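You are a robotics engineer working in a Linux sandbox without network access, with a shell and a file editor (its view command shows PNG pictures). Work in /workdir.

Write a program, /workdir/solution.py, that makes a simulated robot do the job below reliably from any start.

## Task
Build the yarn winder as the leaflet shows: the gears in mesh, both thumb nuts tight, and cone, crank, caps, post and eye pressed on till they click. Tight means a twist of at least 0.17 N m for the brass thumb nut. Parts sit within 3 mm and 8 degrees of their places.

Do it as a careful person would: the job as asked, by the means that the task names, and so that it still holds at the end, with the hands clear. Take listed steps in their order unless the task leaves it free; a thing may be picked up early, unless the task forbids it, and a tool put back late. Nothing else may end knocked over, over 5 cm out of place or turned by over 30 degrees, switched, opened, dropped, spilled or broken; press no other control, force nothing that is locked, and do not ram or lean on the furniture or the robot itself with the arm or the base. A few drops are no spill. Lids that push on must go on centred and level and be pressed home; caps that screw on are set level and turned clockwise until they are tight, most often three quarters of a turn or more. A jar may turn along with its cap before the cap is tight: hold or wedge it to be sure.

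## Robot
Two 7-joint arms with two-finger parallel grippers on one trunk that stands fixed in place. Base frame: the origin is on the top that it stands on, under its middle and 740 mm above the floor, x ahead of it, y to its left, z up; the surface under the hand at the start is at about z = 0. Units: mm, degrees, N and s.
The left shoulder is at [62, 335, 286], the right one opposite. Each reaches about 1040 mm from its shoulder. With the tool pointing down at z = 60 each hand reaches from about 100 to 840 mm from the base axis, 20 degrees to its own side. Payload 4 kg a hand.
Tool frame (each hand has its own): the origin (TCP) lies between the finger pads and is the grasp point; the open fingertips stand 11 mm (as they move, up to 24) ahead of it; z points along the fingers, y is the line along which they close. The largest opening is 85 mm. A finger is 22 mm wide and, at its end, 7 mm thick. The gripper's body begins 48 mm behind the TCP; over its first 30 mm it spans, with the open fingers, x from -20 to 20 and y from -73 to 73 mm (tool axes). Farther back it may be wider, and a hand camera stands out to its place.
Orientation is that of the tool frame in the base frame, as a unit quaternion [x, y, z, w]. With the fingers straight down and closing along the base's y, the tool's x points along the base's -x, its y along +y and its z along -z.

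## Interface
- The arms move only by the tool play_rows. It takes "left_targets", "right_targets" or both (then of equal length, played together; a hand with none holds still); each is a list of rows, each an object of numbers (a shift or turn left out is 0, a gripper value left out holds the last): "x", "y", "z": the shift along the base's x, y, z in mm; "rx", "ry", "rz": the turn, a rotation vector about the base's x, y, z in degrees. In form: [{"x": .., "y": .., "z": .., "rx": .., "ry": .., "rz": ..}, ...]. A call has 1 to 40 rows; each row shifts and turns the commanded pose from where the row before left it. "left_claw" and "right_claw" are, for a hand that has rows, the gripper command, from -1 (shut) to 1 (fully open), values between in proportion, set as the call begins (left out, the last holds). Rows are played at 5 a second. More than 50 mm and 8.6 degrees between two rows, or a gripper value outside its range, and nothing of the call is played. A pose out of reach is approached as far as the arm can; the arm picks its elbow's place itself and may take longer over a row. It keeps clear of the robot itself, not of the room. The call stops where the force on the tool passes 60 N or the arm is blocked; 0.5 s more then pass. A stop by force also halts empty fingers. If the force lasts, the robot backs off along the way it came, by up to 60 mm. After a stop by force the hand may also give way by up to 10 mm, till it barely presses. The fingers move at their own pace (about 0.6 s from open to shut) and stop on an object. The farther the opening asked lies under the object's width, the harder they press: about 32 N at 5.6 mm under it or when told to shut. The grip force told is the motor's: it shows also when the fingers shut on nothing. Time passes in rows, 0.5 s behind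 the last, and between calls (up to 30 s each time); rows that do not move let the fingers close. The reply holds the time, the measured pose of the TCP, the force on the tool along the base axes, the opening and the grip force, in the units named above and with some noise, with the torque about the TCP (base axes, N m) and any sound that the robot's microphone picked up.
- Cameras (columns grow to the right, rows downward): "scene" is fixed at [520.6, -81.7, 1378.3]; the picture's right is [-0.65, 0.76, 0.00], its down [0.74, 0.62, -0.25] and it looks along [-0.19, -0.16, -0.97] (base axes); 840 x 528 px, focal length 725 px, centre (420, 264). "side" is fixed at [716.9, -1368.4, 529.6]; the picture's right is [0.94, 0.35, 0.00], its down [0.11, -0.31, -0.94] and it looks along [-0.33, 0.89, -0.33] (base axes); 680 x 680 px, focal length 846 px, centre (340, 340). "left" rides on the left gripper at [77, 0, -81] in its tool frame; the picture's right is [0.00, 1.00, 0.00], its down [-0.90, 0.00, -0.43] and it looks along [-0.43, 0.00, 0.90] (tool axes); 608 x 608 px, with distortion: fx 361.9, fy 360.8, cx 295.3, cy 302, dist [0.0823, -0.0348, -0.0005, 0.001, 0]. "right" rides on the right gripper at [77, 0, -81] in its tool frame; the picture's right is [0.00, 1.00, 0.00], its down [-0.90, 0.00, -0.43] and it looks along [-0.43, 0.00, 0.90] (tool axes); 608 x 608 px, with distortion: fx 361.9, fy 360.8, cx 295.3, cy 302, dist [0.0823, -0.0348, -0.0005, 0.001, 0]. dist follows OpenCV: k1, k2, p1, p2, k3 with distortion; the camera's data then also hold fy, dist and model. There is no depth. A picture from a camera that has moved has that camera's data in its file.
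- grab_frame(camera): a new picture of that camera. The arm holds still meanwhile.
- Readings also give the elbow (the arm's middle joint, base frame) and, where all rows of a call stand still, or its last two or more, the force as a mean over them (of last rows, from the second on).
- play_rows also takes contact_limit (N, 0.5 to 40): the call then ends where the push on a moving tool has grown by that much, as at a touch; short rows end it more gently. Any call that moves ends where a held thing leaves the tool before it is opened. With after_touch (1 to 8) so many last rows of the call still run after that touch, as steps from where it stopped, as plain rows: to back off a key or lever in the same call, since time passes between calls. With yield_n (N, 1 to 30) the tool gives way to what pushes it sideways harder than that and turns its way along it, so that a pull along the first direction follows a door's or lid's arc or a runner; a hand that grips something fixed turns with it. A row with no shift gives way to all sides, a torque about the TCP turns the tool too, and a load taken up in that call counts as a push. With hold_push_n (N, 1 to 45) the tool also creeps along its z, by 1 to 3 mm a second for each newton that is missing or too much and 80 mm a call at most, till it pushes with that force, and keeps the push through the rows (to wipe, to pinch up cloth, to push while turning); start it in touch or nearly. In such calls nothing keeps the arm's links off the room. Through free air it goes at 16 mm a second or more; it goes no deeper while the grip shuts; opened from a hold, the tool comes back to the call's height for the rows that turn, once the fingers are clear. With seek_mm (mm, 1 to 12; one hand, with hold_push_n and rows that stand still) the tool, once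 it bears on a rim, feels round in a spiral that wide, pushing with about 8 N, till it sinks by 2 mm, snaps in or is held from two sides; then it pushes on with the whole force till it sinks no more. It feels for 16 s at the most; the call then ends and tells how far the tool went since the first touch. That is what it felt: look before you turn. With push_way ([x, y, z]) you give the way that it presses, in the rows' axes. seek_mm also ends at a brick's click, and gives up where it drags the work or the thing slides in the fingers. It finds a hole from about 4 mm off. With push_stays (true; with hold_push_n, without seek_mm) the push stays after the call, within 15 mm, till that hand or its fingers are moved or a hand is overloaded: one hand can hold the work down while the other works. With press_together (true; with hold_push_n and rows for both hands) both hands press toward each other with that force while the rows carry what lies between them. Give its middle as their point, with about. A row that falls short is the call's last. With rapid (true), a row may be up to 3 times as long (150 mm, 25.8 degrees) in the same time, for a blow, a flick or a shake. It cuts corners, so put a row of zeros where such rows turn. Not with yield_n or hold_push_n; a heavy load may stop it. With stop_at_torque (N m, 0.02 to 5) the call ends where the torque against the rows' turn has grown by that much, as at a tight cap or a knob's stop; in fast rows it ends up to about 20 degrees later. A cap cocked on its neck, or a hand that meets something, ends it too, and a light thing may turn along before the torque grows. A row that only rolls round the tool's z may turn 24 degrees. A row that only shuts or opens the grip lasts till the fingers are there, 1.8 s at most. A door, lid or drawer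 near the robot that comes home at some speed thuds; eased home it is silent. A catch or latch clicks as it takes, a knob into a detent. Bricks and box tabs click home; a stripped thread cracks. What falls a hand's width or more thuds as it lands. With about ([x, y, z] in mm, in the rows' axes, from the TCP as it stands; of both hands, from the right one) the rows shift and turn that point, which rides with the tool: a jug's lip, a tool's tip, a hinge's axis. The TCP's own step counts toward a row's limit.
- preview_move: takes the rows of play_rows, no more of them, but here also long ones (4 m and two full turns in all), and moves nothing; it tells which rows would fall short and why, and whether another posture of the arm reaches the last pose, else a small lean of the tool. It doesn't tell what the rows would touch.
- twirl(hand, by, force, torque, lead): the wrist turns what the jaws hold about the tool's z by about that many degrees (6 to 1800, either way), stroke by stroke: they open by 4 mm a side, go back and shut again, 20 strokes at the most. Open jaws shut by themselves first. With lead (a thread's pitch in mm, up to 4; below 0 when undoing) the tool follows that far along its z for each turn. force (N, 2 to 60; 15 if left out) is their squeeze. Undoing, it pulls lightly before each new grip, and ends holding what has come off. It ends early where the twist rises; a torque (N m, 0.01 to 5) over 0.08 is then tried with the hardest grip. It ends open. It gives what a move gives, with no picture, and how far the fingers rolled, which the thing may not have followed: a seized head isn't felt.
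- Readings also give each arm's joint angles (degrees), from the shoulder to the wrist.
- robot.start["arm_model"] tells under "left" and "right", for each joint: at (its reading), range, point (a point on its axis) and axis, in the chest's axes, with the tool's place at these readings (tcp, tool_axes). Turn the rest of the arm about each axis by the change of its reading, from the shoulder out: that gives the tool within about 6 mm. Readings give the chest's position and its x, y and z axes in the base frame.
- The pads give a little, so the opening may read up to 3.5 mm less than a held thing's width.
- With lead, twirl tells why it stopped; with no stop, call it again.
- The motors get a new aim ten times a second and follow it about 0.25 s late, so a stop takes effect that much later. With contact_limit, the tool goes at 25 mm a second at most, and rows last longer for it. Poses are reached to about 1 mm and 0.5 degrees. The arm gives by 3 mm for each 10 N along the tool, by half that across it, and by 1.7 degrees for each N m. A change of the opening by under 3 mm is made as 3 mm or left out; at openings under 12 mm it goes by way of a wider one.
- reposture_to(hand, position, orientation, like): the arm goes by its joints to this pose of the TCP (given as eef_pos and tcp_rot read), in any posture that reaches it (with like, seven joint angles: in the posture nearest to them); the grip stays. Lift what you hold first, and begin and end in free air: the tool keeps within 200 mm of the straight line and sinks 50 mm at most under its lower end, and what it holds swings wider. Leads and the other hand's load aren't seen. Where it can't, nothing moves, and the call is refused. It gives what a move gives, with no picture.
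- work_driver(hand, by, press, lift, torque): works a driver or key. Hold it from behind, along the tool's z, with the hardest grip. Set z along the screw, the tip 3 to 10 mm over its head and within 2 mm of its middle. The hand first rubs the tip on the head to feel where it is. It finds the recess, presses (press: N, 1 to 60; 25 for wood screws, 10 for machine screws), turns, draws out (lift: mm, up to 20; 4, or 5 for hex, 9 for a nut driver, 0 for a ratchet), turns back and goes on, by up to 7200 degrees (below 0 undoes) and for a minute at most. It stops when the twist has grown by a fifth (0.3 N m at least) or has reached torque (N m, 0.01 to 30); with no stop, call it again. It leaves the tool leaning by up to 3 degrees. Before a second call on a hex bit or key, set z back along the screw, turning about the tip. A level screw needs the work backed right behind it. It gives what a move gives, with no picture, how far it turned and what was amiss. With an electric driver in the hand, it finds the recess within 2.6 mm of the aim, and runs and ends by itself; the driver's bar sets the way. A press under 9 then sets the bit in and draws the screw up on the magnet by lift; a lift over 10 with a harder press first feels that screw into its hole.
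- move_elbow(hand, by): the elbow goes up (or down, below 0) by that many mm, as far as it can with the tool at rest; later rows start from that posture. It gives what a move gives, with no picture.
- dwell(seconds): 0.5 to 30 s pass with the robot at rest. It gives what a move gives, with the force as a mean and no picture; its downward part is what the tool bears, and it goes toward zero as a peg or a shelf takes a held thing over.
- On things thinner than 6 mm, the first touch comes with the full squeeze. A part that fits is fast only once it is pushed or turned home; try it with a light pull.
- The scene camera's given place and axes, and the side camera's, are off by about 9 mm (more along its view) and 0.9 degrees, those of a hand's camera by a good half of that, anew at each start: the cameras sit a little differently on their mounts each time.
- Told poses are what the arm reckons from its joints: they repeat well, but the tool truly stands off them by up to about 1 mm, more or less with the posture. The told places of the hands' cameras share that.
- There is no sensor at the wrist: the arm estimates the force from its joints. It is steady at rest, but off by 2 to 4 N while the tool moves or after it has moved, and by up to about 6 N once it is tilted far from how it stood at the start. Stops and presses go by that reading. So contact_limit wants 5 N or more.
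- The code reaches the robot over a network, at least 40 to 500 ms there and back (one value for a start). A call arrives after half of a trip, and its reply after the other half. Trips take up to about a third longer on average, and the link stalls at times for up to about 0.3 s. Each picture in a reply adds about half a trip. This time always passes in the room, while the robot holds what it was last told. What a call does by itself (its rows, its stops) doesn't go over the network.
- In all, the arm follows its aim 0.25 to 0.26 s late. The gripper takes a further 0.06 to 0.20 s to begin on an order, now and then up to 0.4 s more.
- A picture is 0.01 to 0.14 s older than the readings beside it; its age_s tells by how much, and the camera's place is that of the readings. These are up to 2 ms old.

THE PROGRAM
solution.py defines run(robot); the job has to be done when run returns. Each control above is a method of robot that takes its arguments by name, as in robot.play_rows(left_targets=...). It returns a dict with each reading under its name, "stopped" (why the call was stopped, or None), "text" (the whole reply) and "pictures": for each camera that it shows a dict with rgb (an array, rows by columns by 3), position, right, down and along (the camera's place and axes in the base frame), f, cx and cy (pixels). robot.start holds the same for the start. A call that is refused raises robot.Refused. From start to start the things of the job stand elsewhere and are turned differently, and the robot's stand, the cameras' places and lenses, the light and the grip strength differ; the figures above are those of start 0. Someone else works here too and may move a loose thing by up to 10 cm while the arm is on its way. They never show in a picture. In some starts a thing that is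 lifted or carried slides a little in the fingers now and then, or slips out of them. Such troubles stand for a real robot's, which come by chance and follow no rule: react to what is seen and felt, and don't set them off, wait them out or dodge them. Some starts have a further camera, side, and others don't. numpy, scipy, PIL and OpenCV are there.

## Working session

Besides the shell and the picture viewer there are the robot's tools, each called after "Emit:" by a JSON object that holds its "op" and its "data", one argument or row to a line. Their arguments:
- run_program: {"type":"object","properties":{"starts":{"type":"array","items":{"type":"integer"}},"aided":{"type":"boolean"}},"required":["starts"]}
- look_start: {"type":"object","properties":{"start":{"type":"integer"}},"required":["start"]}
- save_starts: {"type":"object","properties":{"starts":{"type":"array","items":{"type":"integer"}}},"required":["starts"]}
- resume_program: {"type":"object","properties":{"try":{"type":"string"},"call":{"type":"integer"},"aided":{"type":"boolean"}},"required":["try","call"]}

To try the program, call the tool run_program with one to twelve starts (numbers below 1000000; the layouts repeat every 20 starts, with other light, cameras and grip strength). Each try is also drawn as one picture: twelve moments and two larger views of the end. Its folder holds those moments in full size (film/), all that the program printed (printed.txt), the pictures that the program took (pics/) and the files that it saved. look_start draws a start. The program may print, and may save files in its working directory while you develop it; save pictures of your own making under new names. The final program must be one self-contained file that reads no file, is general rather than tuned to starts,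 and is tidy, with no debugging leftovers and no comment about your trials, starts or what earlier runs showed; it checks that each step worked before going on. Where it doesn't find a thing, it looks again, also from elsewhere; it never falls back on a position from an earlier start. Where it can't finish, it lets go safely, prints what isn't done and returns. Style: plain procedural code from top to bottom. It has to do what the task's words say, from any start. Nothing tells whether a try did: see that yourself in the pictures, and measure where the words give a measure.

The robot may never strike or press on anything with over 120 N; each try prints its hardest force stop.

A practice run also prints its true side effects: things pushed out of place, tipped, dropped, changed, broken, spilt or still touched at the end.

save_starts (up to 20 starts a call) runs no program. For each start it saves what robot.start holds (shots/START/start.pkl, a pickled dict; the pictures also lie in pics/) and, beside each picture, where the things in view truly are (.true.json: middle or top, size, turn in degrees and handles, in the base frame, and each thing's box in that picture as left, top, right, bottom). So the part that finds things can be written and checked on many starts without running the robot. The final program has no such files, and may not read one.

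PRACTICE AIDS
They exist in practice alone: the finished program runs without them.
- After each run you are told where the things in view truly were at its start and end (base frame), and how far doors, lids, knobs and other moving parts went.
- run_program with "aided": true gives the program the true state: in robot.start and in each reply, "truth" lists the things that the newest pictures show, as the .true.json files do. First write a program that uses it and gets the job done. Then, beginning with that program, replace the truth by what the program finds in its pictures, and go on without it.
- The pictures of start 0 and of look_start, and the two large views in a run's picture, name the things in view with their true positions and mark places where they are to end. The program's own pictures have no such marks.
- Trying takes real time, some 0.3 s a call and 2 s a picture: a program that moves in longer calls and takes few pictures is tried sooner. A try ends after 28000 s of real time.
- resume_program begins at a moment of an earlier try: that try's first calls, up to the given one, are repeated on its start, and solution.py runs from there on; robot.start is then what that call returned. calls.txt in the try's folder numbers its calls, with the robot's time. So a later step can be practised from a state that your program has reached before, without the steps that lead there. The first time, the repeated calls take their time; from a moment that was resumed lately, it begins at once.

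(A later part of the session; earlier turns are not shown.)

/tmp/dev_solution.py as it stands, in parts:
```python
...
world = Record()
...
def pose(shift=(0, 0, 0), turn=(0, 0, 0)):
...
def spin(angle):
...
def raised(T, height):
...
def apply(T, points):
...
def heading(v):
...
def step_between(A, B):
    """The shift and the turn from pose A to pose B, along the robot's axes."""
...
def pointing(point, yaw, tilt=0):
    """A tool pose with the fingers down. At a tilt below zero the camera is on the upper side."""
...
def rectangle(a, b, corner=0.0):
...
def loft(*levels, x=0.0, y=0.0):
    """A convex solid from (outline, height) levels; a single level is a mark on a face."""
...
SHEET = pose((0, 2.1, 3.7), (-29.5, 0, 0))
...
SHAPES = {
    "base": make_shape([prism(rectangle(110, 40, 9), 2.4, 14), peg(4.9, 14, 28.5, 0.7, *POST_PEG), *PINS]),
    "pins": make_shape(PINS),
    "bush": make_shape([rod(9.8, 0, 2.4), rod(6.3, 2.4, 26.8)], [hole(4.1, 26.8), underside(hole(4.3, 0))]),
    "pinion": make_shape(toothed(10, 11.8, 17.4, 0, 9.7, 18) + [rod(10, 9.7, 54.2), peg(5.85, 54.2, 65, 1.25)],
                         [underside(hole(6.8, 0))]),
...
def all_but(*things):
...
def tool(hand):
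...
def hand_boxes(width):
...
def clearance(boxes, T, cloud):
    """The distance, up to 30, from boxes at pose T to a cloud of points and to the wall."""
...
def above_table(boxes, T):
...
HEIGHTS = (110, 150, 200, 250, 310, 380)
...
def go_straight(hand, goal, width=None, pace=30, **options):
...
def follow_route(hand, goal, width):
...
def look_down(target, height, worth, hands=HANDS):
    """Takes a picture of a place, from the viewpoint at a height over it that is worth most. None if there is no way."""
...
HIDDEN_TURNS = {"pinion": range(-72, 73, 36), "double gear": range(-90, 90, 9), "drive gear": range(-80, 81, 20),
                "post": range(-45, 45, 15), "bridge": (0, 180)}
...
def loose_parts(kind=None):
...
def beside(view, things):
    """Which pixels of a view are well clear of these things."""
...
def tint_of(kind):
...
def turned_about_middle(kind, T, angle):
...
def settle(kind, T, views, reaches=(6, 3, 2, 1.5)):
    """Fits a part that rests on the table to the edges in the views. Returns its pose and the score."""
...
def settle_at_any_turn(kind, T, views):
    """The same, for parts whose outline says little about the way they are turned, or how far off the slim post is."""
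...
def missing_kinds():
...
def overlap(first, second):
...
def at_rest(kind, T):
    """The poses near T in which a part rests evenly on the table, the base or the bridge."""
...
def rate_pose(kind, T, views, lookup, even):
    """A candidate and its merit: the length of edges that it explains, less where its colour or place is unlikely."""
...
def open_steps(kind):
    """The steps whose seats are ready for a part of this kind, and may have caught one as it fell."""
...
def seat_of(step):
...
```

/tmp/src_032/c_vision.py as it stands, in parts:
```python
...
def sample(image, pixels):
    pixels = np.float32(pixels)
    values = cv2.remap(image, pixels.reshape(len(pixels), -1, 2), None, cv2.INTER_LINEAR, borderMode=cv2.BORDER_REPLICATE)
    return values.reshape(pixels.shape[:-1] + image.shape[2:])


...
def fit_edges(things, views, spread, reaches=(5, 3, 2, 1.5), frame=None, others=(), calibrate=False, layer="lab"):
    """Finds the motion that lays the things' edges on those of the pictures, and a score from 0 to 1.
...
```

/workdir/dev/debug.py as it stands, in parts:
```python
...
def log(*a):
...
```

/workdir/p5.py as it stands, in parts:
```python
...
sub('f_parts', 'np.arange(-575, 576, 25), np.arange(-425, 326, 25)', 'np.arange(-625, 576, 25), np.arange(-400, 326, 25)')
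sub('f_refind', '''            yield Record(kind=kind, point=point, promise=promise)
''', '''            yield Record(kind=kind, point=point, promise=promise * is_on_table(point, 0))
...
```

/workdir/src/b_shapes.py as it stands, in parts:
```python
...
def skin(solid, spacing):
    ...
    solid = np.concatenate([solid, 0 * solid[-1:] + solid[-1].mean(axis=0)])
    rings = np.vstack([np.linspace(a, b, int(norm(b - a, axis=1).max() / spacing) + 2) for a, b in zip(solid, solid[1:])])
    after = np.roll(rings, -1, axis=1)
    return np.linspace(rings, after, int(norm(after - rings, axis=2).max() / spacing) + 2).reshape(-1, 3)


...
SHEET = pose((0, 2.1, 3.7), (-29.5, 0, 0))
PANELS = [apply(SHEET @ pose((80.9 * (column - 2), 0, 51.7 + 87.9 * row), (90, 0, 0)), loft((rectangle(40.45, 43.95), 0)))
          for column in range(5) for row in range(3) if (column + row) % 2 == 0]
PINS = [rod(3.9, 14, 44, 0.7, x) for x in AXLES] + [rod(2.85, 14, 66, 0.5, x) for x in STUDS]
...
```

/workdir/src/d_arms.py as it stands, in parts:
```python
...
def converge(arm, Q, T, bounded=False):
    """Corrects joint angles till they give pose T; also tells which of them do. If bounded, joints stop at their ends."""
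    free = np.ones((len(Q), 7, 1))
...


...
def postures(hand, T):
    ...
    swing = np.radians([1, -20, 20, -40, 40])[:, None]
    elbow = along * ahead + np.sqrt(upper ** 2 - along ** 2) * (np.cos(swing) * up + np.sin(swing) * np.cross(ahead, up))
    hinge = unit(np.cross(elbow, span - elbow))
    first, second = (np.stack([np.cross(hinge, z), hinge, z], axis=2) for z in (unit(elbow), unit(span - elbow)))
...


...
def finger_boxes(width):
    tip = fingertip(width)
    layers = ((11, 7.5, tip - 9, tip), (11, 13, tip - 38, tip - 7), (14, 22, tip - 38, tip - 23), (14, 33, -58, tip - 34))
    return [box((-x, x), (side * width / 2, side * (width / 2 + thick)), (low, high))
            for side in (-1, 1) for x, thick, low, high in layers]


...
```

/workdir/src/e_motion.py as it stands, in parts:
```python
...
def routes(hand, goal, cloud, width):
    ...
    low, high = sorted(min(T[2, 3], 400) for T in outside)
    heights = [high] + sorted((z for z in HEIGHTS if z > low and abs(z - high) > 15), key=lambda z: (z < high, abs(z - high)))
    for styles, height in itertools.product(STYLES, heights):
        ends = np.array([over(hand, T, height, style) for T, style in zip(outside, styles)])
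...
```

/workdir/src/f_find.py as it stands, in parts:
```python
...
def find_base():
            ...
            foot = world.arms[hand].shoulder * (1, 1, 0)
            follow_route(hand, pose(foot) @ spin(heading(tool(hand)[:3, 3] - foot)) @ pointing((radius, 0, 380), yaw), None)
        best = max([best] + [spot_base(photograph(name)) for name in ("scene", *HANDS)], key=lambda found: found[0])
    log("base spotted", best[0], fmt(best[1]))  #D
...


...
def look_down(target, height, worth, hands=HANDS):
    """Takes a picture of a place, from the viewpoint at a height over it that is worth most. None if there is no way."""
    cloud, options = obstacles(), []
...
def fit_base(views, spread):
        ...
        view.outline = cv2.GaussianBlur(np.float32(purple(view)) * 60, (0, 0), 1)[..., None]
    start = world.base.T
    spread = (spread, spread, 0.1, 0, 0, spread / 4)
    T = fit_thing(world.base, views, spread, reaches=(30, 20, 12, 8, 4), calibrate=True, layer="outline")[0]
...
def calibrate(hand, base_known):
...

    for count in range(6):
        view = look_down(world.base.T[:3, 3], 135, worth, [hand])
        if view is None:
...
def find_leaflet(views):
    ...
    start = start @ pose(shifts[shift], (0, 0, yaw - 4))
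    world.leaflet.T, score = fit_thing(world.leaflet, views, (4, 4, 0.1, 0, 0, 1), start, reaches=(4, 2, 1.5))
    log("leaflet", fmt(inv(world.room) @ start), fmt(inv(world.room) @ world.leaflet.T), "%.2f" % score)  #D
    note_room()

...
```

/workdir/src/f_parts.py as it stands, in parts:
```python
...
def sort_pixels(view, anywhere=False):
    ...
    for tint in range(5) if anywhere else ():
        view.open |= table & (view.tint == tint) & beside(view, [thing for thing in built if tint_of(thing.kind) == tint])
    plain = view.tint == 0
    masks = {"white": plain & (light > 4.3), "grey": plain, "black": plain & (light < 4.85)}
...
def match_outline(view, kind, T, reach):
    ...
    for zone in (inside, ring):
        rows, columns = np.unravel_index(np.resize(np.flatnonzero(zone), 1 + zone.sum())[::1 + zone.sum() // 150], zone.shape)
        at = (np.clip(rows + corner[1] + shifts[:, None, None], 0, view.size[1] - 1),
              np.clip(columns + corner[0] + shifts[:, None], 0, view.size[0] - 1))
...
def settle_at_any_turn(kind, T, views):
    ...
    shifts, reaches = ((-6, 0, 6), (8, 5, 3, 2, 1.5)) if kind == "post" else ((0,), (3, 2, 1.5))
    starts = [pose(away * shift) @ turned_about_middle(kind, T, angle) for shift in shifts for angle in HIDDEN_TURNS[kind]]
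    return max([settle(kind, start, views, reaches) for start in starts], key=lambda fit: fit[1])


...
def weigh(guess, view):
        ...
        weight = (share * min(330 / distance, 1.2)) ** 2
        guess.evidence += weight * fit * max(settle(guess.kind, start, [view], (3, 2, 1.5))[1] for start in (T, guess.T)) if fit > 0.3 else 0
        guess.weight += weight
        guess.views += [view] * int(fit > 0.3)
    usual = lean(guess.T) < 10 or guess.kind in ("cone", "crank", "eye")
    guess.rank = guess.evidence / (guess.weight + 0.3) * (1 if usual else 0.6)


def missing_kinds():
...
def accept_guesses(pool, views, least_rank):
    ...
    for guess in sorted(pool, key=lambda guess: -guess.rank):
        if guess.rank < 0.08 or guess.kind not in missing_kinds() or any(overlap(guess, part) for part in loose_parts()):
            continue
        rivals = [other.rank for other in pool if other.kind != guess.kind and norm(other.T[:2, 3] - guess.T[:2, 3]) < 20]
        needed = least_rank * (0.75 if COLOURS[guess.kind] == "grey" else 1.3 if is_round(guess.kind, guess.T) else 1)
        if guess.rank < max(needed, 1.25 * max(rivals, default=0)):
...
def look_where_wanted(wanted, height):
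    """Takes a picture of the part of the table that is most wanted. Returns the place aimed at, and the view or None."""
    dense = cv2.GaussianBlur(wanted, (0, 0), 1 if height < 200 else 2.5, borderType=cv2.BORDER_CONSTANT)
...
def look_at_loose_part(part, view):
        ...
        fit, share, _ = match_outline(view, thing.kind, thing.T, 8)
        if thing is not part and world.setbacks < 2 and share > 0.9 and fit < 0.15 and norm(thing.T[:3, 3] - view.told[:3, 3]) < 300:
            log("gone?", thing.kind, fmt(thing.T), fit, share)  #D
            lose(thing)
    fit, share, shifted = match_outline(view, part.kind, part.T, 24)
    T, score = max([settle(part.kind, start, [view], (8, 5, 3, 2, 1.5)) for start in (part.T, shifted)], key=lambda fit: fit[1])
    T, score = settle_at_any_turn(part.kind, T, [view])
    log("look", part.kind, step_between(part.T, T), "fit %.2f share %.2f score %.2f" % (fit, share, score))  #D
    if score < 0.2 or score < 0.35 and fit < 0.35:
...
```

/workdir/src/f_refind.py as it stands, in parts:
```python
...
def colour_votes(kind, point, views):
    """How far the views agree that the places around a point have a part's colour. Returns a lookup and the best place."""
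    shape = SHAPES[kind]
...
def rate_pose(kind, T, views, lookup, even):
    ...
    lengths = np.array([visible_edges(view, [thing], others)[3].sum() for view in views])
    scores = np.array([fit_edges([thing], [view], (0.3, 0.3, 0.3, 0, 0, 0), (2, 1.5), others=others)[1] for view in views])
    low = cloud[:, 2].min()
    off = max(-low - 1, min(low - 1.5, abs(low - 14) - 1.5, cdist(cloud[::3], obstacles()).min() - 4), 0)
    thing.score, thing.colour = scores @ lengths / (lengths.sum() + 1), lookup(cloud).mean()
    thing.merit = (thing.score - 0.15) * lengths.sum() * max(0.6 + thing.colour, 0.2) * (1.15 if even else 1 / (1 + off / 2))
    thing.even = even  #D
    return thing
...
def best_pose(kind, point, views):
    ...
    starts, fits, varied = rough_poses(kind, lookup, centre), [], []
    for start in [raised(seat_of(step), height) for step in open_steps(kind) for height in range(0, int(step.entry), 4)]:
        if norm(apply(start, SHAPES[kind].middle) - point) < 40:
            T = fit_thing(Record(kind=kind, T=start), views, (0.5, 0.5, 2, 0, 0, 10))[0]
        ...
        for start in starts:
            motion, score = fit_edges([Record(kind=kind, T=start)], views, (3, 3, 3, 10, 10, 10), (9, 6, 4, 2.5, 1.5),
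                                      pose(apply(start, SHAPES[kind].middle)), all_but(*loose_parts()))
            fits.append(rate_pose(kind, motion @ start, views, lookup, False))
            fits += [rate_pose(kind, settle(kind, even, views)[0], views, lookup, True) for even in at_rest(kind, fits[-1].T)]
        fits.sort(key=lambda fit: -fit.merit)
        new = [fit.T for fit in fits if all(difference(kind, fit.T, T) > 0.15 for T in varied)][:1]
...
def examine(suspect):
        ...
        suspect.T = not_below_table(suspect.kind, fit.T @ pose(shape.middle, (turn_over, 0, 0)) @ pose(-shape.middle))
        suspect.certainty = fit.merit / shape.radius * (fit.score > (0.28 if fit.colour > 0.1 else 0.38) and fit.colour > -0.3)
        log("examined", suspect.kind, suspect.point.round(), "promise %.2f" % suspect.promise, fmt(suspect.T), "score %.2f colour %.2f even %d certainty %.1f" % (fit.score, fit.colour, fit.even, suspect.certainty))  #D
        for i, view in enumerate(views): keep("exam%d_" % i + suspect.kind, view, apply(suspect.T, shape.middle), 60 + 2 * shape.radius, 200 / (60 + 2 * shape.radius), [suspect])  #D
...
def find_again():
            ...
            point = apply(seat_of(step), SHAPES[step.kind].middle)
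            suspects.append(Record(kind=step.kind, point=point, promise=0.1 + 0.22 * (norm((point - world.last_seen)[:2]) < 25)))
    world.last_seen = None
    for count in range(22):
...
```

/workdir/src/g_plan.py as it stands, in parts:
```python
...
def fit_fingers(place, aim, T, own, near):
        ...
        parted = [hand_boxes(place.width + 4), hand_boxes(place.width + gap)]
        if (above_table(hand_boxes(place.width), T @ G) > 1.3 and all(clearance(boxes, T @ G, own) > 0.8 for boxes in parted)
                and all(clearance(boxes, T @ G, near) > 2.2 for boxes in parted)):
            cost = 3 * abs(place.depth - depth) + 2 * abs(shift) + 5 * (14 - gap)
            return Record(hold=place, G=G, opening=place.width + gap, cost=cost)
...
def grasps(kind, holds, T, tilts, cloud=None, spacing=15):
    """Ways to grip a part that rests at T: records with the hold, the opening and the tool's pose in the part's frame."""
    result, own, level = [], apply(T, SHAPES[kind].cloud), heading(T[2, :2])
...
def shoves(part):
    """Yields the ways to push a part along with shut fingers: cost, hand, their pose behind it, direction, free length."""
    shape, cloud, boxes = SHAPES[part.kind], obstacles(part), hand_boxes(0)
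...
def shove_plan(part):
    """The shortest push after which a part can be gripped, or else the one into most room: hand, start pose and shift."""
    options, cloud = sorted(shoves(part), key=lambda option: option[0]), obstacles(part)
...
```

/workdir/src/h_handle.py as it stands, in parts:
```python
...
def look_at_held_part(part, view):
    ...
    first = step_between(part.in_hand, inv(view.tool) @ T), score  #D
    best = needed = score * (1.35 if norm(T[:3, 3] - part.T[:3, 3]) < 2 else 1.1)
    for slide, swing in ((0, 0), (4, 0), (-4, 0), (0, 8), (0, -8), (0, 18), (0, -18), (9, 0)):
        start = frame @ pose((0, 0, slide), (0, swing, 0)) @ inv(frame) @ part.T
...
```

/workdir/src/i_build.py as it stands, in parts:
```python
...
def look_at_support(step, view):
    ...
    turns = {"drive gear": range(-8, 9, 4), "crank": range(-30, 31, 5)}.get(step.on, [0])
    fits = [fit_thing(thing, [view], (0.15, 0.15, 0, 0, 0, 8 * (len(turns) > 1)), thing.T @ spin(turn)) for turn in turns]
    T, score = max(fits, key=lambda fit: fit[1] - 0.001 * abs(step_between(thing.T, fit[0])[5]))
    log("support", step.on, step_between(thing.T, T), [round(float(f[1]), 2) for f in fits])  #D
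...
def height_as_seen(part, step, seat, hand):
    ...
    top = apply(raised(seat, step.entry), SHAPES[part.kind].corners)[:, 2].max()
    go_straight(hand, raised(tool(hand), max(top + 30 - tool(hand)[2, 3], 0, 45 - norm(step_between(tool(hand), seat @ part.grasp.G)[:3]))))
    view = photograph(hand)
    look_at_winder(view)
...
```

```bash
cd /workdir; rm -rf /tmp/src_033pre; cp -r src /tmp/src_033pre; python3 - <<'E'
from ed import *
sub('b_', '''    rings = np.vstack([np.linspace(a, b, int(norm(b - a, axis=1).max() / spacing) + 2) for a, b in zip(solid, solid[1:])])
''','''    rings = np.vstack([np.linspace(a, b, int(norm(b - a, axis=1).max() / spacing) + 2)
                       for a, b in zip(solid, solid[1:])])
''')
sub('b_','''PANELS = [apply(SHEET @ pose((80.9 * (column - 2), 0, 51.7 + 87.9 * row), (90, 0, 0)), loft((rectangle(40.45, 43.95), 0)))
''','''PANEL = loft((rectangle(40.45, 43.95), 0))
PANELS = [apply(SHEET @ pose((80.9 * (column - 2), 0, 51.7 + 87.9 * row), (90, 0, 0)), PANEL)
''')
sub('c_','''    pixels = np.float32(pixels)
    values = cv2.remap(image, pixels.reshape(len(pixels), -1, 2), None, cv2.INTER_LINEAR, borderMode=cv2.BORDER_REPLICATE)
''','''    grid = np.float32(pixels).reshape(len(pixels), -1, 2)
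    values = cv2.remap(image, grid, None, cv2.INTER_LINEAR, borderMode=cv2.BORDER_REPLICATE)
''')
sub('d_','''"""Corrects joint angles till they give pose T; also tells which of them do. If bounded, joints stop at their ends."""''',
 '''"""Corrects joint angles till they give pose T, and tells which do. If bounded, joints stop at their ends."""''')
sub('d_','''    elbow = along * ahead + np.sqrt(upper ** 2 - along ** 2) * (np.cos(swing) * up + np.sin(swing) * np.cross(ahead, up))
''','''    outward = np.cos(swing) * up + np.sin(swing) * np.cross(ahead, up)
    elbow = along * ahead + np.sqrt(upper ** 2 - along ** 2) * outward
''')
sub('d_','''    layers = ((11, 7.5, tip - 9, tip), (11, 13, tip - 38, tip - 7), (14, 22, tip - 38, tip - 23), (14, 33, -58, tip - 34))
''','''    layers = ((11, 7.5, tip - 9, tip), (11, 13, tip - 38, tip - 7), (14, 22, tip - 38, tip - 23),
              (14, 33, -58, tip - 34))
''')
sub('e_','''    heights = [high] + sorted((z for z in HEIGHTS if z > low and abs(z - high) > 15), key=lambda z: (z < high, abs(z - high)))
''','''    heights = [z for z in HEIGHTS if z > low and abs(z - high) > 15]
    heights = [high] + sorted(heights, key=lambda z: (z < high, abs(z - high)))
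''')
sub('f_find','''            follow_route(hand, pose(foot) @ spin(heading(tool(hand)[:3, 3] - foot)) @ pointing((radius, 0, 380), yaw), None)
''','''            azimuth = heading(tool(hand)[:3, 3] - foot)
            follow_route(hand, pose(foot) @ spin(azimuth) @ pointing((radius, 0, 380), yaw), None)
''')
sub('f_find','''"""Takes a picture of a place, from the viewpoint at a height over it that is worth most. None if there is no way."""''',
'''"""Takes a picture of a place, from the best viewpoint at a height over it. None if there is no way there."""''')
sub('f_parts','''        view.open |= table & (view.tint == tint) & beside(view, [thing for thing in built if tint_of(thing.kind) == tint])
''','''        tinted = [thing for thing in built if tint_of(thing.kind) == tint]
        view.open |= table & (view.tint == tint) & beside(view, tinted)
''')
sub('f_parts','''        rows, columns = np.unravel_index(np.resize(np.flatnonzero(zone), 1 + zone.sum())[::1 + zone.sum() // 150], zone.shape)
''','''        probes = np.resize(np.flatnonzero(zone), 1 + zone.sum())[::1 + zone.sum() // 150]
        rows, columns = np.unravel_index(probes, zone.shape)
''')
sub('f_parts','''    starts = [pose(away * shift) @ turned_about_middle(kind, T, angle) for shift in shifts for angle in HIDDEN_TURNS[kind]]
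''','''    starts = [pose(away * shift) @ turned_about_middle(kind, T, angle)
              for shift in shifts for angle in HIDDEN_TURNS[kind]]
''')
sub('f_parts','''        guess.evidence += weight * fit * max(settle(guess.kind, start, [view], (3, 2, 1.5))[1] for start in (T, guess.T)) if fit > 0.3 else 0
        guess.weight += weight
        guess.views += [view] * int(fit > 0.3)
''','''        guess.weight += weight
        if fit > 0.3:
            score = max(settle(guess.kind, start, [view], (3, 2, 1.5))[1] for start in (T, guess.T))
            guess.evidence += weight * fit * score
            guess.views.append(view)
''')
sub('f_parts','''        if guess.rank < 0.08 or guess.kind not in missing_kinds() or any(overlap(guess, part) for part in loose_parts()):
            continue
        rivals = [other.rank for other in pool if other.kind != guess.kind and norm(other.T[:2, 3] - guess.T[:2, 3]) < 20]
''','''        if (guess.rank < 0.08 or guess.kind not in missing_kinds()
                or any(overlap(guess, part) for part in loose_parts())):
            continue
        rivals = [other.rank for other in pool
                  if other.kind != guess.kind and norm(other.T[:2, 3] - guess.T[:2, 3]) < 20]
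''')
sub('f_parts','''"""Takes a picture of the part of the table that is most wanted. Returns the place aimed at, and the view or None."""''',
'''"""Takes a picture of the most wanted part of the table. Returns the place aimed at, and the view or None."""''')
sub('f_parts','''        if thing is not part and world.setbacks < 2 and share > 0.9 and fit < 0.15 and norm(thing.T[:3, 3] - view.told[:3, 3]) < 300:
''','''        well_seen = share > 0.9 and norm(thing.T[:3, 3] - view.told[:3, 3]) < 300
        if thing is not part and world.setbacks < 2 and well_seen and fit < 0.15:
''')
sub('f_parts','''    T, score = max([settle(part.kind, start, [view], (8, 5, 3, 2, 1.5)) for start in (part.T, shifted)], key=lambda fit: fit[1])
    T, score = settle_at_any_turn(part.kind, T, [view])
''','''    rough = [settle(part.kind, start, [view], (8, 5, 3, 2, 1.5)) for start in (part.T, shifted)]
    T, score = settle_at_any_turn(part.kind, max(rough, key=lambda fit: fit[1])[0], [view])
''')
sub('f_refind','''"""How far the views agree that the places around a point have a part's colour. Returns a lookup and the best place."""''',
'''"""How far the views agree that places around a point have a part's colour: a lookup, and the best place."""''')
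sub('f_refind','''    scores = np.array([fit_edges([thing], [view], (0.3, 0.3, 0.3, 0, 0, 0), (2, 1.5), others=others)[1] for view in views])
''','''    scores = np.array([fit_edges([thing], [view], (0.3, 0.3, 0.3, 0, 0, 0), (2, 1.5), others=others)[1]
                       for view in views])
''')
sub('f_refind','''    thing.merit = (thing.score - 0.15) * lengths.sum() * max(0.6 + thing.colour, 0.2) * (1.15 if even else 1 / (1 + off / 2))
''','''    likelihood = max(0.6 + thing.colour, 0.2) * (1.15 if even else 1 / (1 + off / 2))
    thing.merit = (thing.score - 0.15) * lengths.sum() * likelihood
''')
sub('f_refind','''    for start in [raised(seat_of(step), height) for step in open_steps(kind) for height in range(0, int(step.entry), 4)]:
''','''    seated = [raised(seat_of(step), height) for step in open_steps(kind) for height in range(0, int(step.entry), 4)]
    for start in seated:
''')
sub('f_refind','''            fits += [rate_pose(kind, settle(kind, even, views)[0], views, lookup, True) for even in at_rest(kind, fits[-1].T)]
''','''            for even in at_rest(kind, fits[-1].T):
                fits.append(rate_pose(kind, settle(kind, even, views)[0], views, lookup, True))
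''')
sub('f_refind','''        suspect.certainty = fit.merit / shape.radius * (fit.score > (0.28 if fit.colour > 0.1 else 0.38) and fit.colour > -0.3)
''','''        if fit.score > (0.28 if fit.colour > 0.1 else 0.38) and fit.colour > -0.3:
            suspect.certainty = fit.merit / shape.radius
''')
sub('f_refind','''            suspects.append(Record(kind=step.kind, point=point, promise=0.1 + 0.22 * (norm((point - world.last_seen)[:2]) < 25)))
''','''            promise = 0.32 if norm((point - world.last_seen)[:2]) < 25 else 0.1
            suspects.append(Record(kind=step.kind, point=point, promise=promise))
''')
sub('g_','''        if (above_table(hand_boxes(place.width), T @ G) > 1.3 and all(clearance(boxes, T @ G, own) > 0.8 for boxes in parted)
''','''        if (above_table(hand_boxes(place.width), T @ G) > 1.3
                and all(clearance(boxes, T @ G, own) > 0.8 for boxes in parted)
''')
sub('g_','''"""Ways to grip a part that rests at T: records with the hold, the opening and the tool's pose in the part's frame."""''',
'''"""Ways to grip a part that rests at T, each with its hold, opening and tool pose G in the part's frame."""''')
sub('g_','''"""Yields the ways to push a part along with shut fingers: cost, hand, their pose behind it, direction, free length."""''',
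'''"""Yields ways to push a part with shut fingers: cost, hand, their pose behind it, direction, free length."""''')
sub('g_','''"""The shortest push after which a part can be gripped, or else the one into most room: hand, start pose and shift."""''',
'''"""The shortest push after which a part can be gripped, or else the one into most room: hand, start, shift."""''')
sub('i_','''    fits = [fit_thing(thing, [view], (0.15, 0.15, 0, 0, 0, 8 * (len(turns) > 1)), thing.T @ spin(turn)) for turn in turns]
''','''    spread = (0.15, 0.15, 0, 0, 0, 8 * (len(turns) > 1))
    fits = [fit_thing(thing, [view], spread, thing.T @ spin(turn)) for turn in turns]
''')
sub('i_','''    go_straight(hand, raised(tool(hand), max(top + 30 - tool(hand)[2, 3], 0, 45 - norm(step_between(tool(hand), seat @ part.grasp.G)[:3]))))
''','''    away = norm(step_between(tool(hand), seat @ part.grasp.G)[:3])
    go_straight(hand, raised(tool(hand), max(top + 30 - tool(hand)[2, 3], 45 - away, 0)))
''')
E
grep -n "def sample" -A5 src/c_vision.py; python3 mk.py final -o /tmp/final.py; awk 'length>120' /tmp/final.py; python3 -m pyflakes /tmp/final.py 2>&1 | head; for f in /tmp/all_d/*.txt; do echo == $f; tail -30 $f; done
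```

```text
66:def sample(image, pixels):
67-    grid = np.float32(pixels).reshape(len(pixels), -1, 2)
68-    values = cv2.remap(image, grid, None, cv2.INTER_LINEAR, borderMode=cv2.BORDER_REPLICATE)
69-    return values.reshape(pixels.shape[:-1] + image.shape[2:])
70-
71-
/tmp/final.py 2474 lines
python3.13: No module named pyflakes
== /tmp/all_d/12.txt
== /tmp/all_d/19.txt
```

```bash
cd /workdir; python3 - <<'E'
from ed import *
sub('c_','values.reshape(pixels.shape[:-1] + image.shape[2:])','values.reshape(np.shape(pixels)[:-1] + image.shape[2:])')
E
cat > unused.py <<'E'
import ast,sys,re,builtins
s=open(sys.argv[1]).read(); t=ast.parse(s)
tops=[]
for n in t.body:
    if isinstance(n,(ast.FunctionDef,ast.ClassDef)): tops.append(n.name)
    elif isinstance(n,ast.Assign):
        for x in ast.walk(n):
            if isinstance(x,ast.Name) and isinstance(x.ctx,ast.Store) and x.id.isupper(): tops.append(x.id)
    elif isinstance(n,(ast.Import,ast.ImportFrom)):
        tops+=[(a.asname or a.name) for a in n.names]
loads=[x.id for x in ast.walk(t) if isinstance(x,ast.Name) and isinstance(x.ctx,ast.Load)]
print('unused top:',[n for n in tops if n not in loads])
import collections
print('dups',[k for k,v in collections.Counter(tops).items() if v>1])
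for f in t.body:
    if isinstance(f,ast.FunctionDef):
        st={x.id for x in ast.walk(f) if isinstance(x,ast.Name) and isinstance(x.ctx,ast.Store)}|{a.arg for g in ast.walk(f) if isinstance(g,ast.arguments) for a in g.args+([g.vararg] if g.vararg else [])+([g.kwarg] if g.kwarg else [])}|{g.name for g in ast.walk(f) if isinstance(g,ast.FunctionDef) and g is not f}|{g.name for g in ast.walk(f) if isinstance(g,ast.ExceptHandler) and g.name}
        ld={x.id for x in ast.walk(f) if isinstance(x,ast.Name) and isinstance(x.ctx,ast.Load)}
        if st-ld-{'_'}: print(f.name,'unused local',st-ld-{'_'})
        und=ld-st-set(tops)-set(dir(builtins))-{'world'}
        if und: print(f.name,'undefined',und)
attrs_set=set(re.findall(r'\.(\w+)(?:,| =)',s))
for x in ast.walk(t):
    pass
stores={x.attr for x in ast.walk(t) if isinstance(x,ast.Attribute) and isinstance(x.ctx,ast.Store)}|{k.arg for x in ast.walk(t) if isinstance(x,ast.Call) and getattr(x.func,'id','')=='Record' for k in x.keywords}
loadsA={x.attr for x in ast.walk(t) if isinstance(x,ast.Attribute) and isinstance(x.ctx,ast.Load)}
print('attrs never read',stores-loadsA)
E
python3 mk.py final -o /tmp/final.py; python3 unused.py /tmp/final.py; sleep 200; for f in /tmp/all_d/*.txt; do echo == $f; tail -30 $f; done
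```

```text
/tmp/final.py 2474 lines
unused top: []
dups []
loft undefined {'x', 'y'}
lathe undefined {'sides', 'x'}
fit_base unused local {'start'}
calibrate unused local {'count'}
find_leaflet unused local {'score'}
best_pose unused local {'score'}
look_at_held_part unused local {'needed'}
attrs never read {None, 'outline'}
== /tmp/all_d/10.txt
== /tmp/all_d/12.txt
12  survey fails 0 t 153 OK cpu 212 t 605 prev-short 0 repost 1 detours {'cone': 2, 'crank': 1, 'end cap': 1, 'eye': 1}  elbows 30 worst [89, 74, 327]
== /tmp/all_d/17.txt
== /tmp/all_d/19.txt
19  survey fails 0 t 106 OK cpu 162 t 505 prev-short 0 repost 0 detours {'bush': 1, 'platter': 1, 'cone': 1, 'crank': 1, 'eye': 1}  elbows 22 worst [81, 110, 336]
```

```bash
cd /workdir; python3 - <<'E'
from ed import *
sub('f_find','''    start = world.base.T
    spread = (spread, spread, 0.1''','''    start = world.base.T  #D
    spread = (spread, spread, 0.1''')
sub('f_find','    for count in range(6):\n        view = look_down(world.base','    for _ in range(6):\n        view = look_down(world.base')
sub('f_find','''    world.leaflet.T, score = fit_thing(world.leaflet, views, (4, 4, 0.1, 0, 0, 1), start, reaches=(4, 2, 1.5))
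    log("leaflet", fmt(inv(world.room) @ start), fmt(inv(world.room) @ world.leaflet.T), "%.2f" % score)  #D
''','''    world.leaflet.T = fit_thing(world.leaflet, views, (4, 4, 0.1, 0, 0, 1), start, reaches=(4, 2, 1.5))[0]
    log("leaflet", fmt(inv(world.room) @ start), fmt(inv(world.room) @ world.leaflet.T))  #D
''')
sub('f_refind','''            motion, score = fit_edges([Record(kind=kind, T=start)], views, (3, 3, 3, 10, 10, 10), (9, 6, 4, 2.5, 1.5),
                                      pose(apply(start, SHAPES[kind].middle)), all_but(*loose_parts()))
''','''            motion, _ = fit_edges([Record(kind=kind, T=start)], views, (3, 3, 3, 10, 10, 10), (9, 6, 4, 2.5, 1.5),
                                  pose(apply(start, SHAPES[kind].middle)), all_but(*loose_parts()))
''')
sub('h_','''    best = needed = score * (1.35 if norm(T[:3, 3] - part.T[:3, 3]) < 2 else 1.1)
''','''    best = score * (1.35 if norm(T[:3, 3] - part.T[:3, 3]) < 2 else 1.1)
    needed = best  #D
''')
E
python3 mk.py final -o /tmp/final.py; python3 unused.py /tmp/final.py; cat dev/debug.py; sleep 100; for f in /tmp/all_d/*.txt; do echo == $f; tail -30 $f; done
```

```text
/tmp/final.py 2473 lines
unused top: []
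dups []
loft undefined {'x', 'y'}
lathe undefined {'x', 'sides'}
attrs never read {None, 'outline'}
import time as _time, pickle as _pickle
np.set_printoptions(precision=1, suppress=True, linewidth=200)
def log(*a):
    with open('log.txt','a') as f: print(f"[{world.now['time']:.0f}s c{world.calls} p{len(world.shots)}]", *a, file=f)
def fmt(T):
    return f"({T[0,3]:.1f},{T[1,3]:.1f},{T[2,3]:.1f}) yaw {heading(T[:3,0]):.1f} lean {lean(T):.1f}"
def overlay(view, things, centre=None, half=100, zoom=3):
    c = np.array([304, 304]) if centre is None else np.round(project(view, np.array(centre, float))).astype(int)
    M = np.float32([[zoom, 0, (half - c[0]) * zoom], [0, zoom, (half - c[1]) * zoom]])
    im = cv2.warpAffine(view.rgb, M, (int(2 * half * zoom), int(2 * half * zoom)), flags=cv2.INTER_CUBIC)
    if things:
        for p in visible_edges(view, things, [])[1]:
            cv2.circle(im, tuple(np.round(((p - c + half) * zoom) * 16).astype(int)), 12, (255, 0, 0), -1, cv2.LINE_AA, 4)
    return im
def keep(name, view, centre=None, half=100, zoom=3, more=[]):
    if hasattr(view, 'rec'): view.rec.tag = (name, [(t.kind, t.T.copy(), t.hand) for t in world.things], dict(world.mounts))
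    cv2.imwrite(f"o{len(world.shots):03d}_{name.replace(' ','_')}.jpg", overlay(view, world.things + more, centre, half, zoom)[..., ::-1], [1, 92])
def readings(hand):
    r = world.now
    return f"F {r.get(hand+'_mean force', r[hand+'_ft_force'])} M {r[hand+'_torque']} w {r[hand+'_gripper_width']} g {r[hand+'_grip_force']}"
def said():
    return ' | '.join(l for l in world.now['text'].split('\n') if not l.startswith(('left_', 'right_', 'chest', 'time', 'left joints', 'right joints')))
def dump_shots():
    _pickle.dump([{k: x for k, x in vars(v).items() if k in ('name','told','lens','dist','rgb','tool','opening','tag','truth','joints')} for v in world.shots], open('shots.pkl', 'wb'))
LIMIT = [220, 2500]
def note_shot(view, reply):
    view.truth = reply.get('truth'); view.rec = Record(**{k: x for k, x in vars(view).items() if k in ('name','told','lens','dist','rgb','tool','opening','truth')}); world.shots.append(view.rec)
    if len(world.shots) > LIMIT[0] or world.calls > LIMIT[1]: raise KeyboardInterrupt('dev budget')
def save_state(name):
    d = {k:v for k,v in vars(world).items() if k not in('robot','shots','now','postures','first_views','backdrop')}
    d['first_views'] = {n: Record(**{k: x for k, x in vars(v).items() if k in ('name','told','lens','dist','size','clear','tool','opening')}) for n, v in world.first_views.items()}
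    d['count'] = len(world.shots) + world.calls
    _pickle.dump(d, open(f'state_{name.replace(" ","_")}_{world.setbacks}.pkl','wb'))
_run = run
def run(robot):
    t0 = _time.time()
    try: _run(robot)
    finally:
        log('END real %.0f cpu %.0f' % (_time.time() - t0, _time.process_time()))
        if DUMP: dump_shots()
DUMP = True
def note_call(control, arguments):
    with open('moves.pkl','ab') as f: _pickle.dump((control, arguments, {h:(joints(h), tool(h)) for h in HANDS}, world.now['stopped'], world.now['time']), f)
== /tmp/all_d/10.txt
== /tmp/all_d/12.txt
12  survey fails 0 t 153 OK cpu 212 t 605 prev-short 0 repost 1 detours {'cone': 2, 'crank': 1, 'end cap': 1, 'eye': 1}  elbows 30 worst [89, 74, 327]
== /tmp/all_d/17.txt
== /tmp/all_d/19.txt
19  survey fails 0 t 106 OK cpu 162 t 505 prev-short 0 repost 0 detours {'bush': 1, 'platter': 1, 'cone': 1, 'crank': 1, 'eye': 1}  elbows 22 worst [81, 110, 336]
```

```bash
cd /workdir; for i in $(seq 40); do pgrep -f t65.py >/dev/null || break; sleep 5; done; for f in /tmp/all_d/*.txt; do echo == $f; tail -30 $f; done; python3 mk.py; rm -rf /tmp/src_033; cp -r src /tmp/src_033; python3 -c "
import solution"; df -h /workdir | tail -1; free -m
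```

```text
== /tmp/all_d/10.txt
10  survey fails 0 t 162 OK cpu 222 t 656 prev-short 25 repost 4 detours {'bush': 1, 'double gear': 1, 'spacer': 2, 'cone': 1, 'crank': 1, 'eye': 1}  elbows 35 worst [90, 94, 306]
== /tmp/all_d/12.txt
12  survey fails 0 t 153 OK cpu 212 t 605 prev-short 0 repost 1 detours {'cone': 2, 'crank': 1, 'end cap': 1, 'eye': 1}  elbows 30 worst [89, 74, 327]
== /tmp/all_d/17.txt
17  survey fails 0 t 100 OK cpu 243 t 653 prev-short 1 repost 1 detours {'double gear': 1, 'platter': 1, 'cone': 2, 'crank': 1, 'eye': 1}  elbows 35 worst [78, 67, 312]
== /tmp/all_d/19.txt
19  survey fails 0 t 106 OK cpu 162 t 505 prev-short 0 repost 0 detours {'bush': 1, 'platter': 1, 'cone': 1, 'crank': 1, 'eye': 1}  elbows 22 worst [81, 110, 336]
solution.py 2578 lines
/dev/vda        252G   11G   71G  14% /
               total        used        free      shared  buff/cache   available
Mem:            3984         372        3351          13         498        3611
Swap:              0           0           0
```

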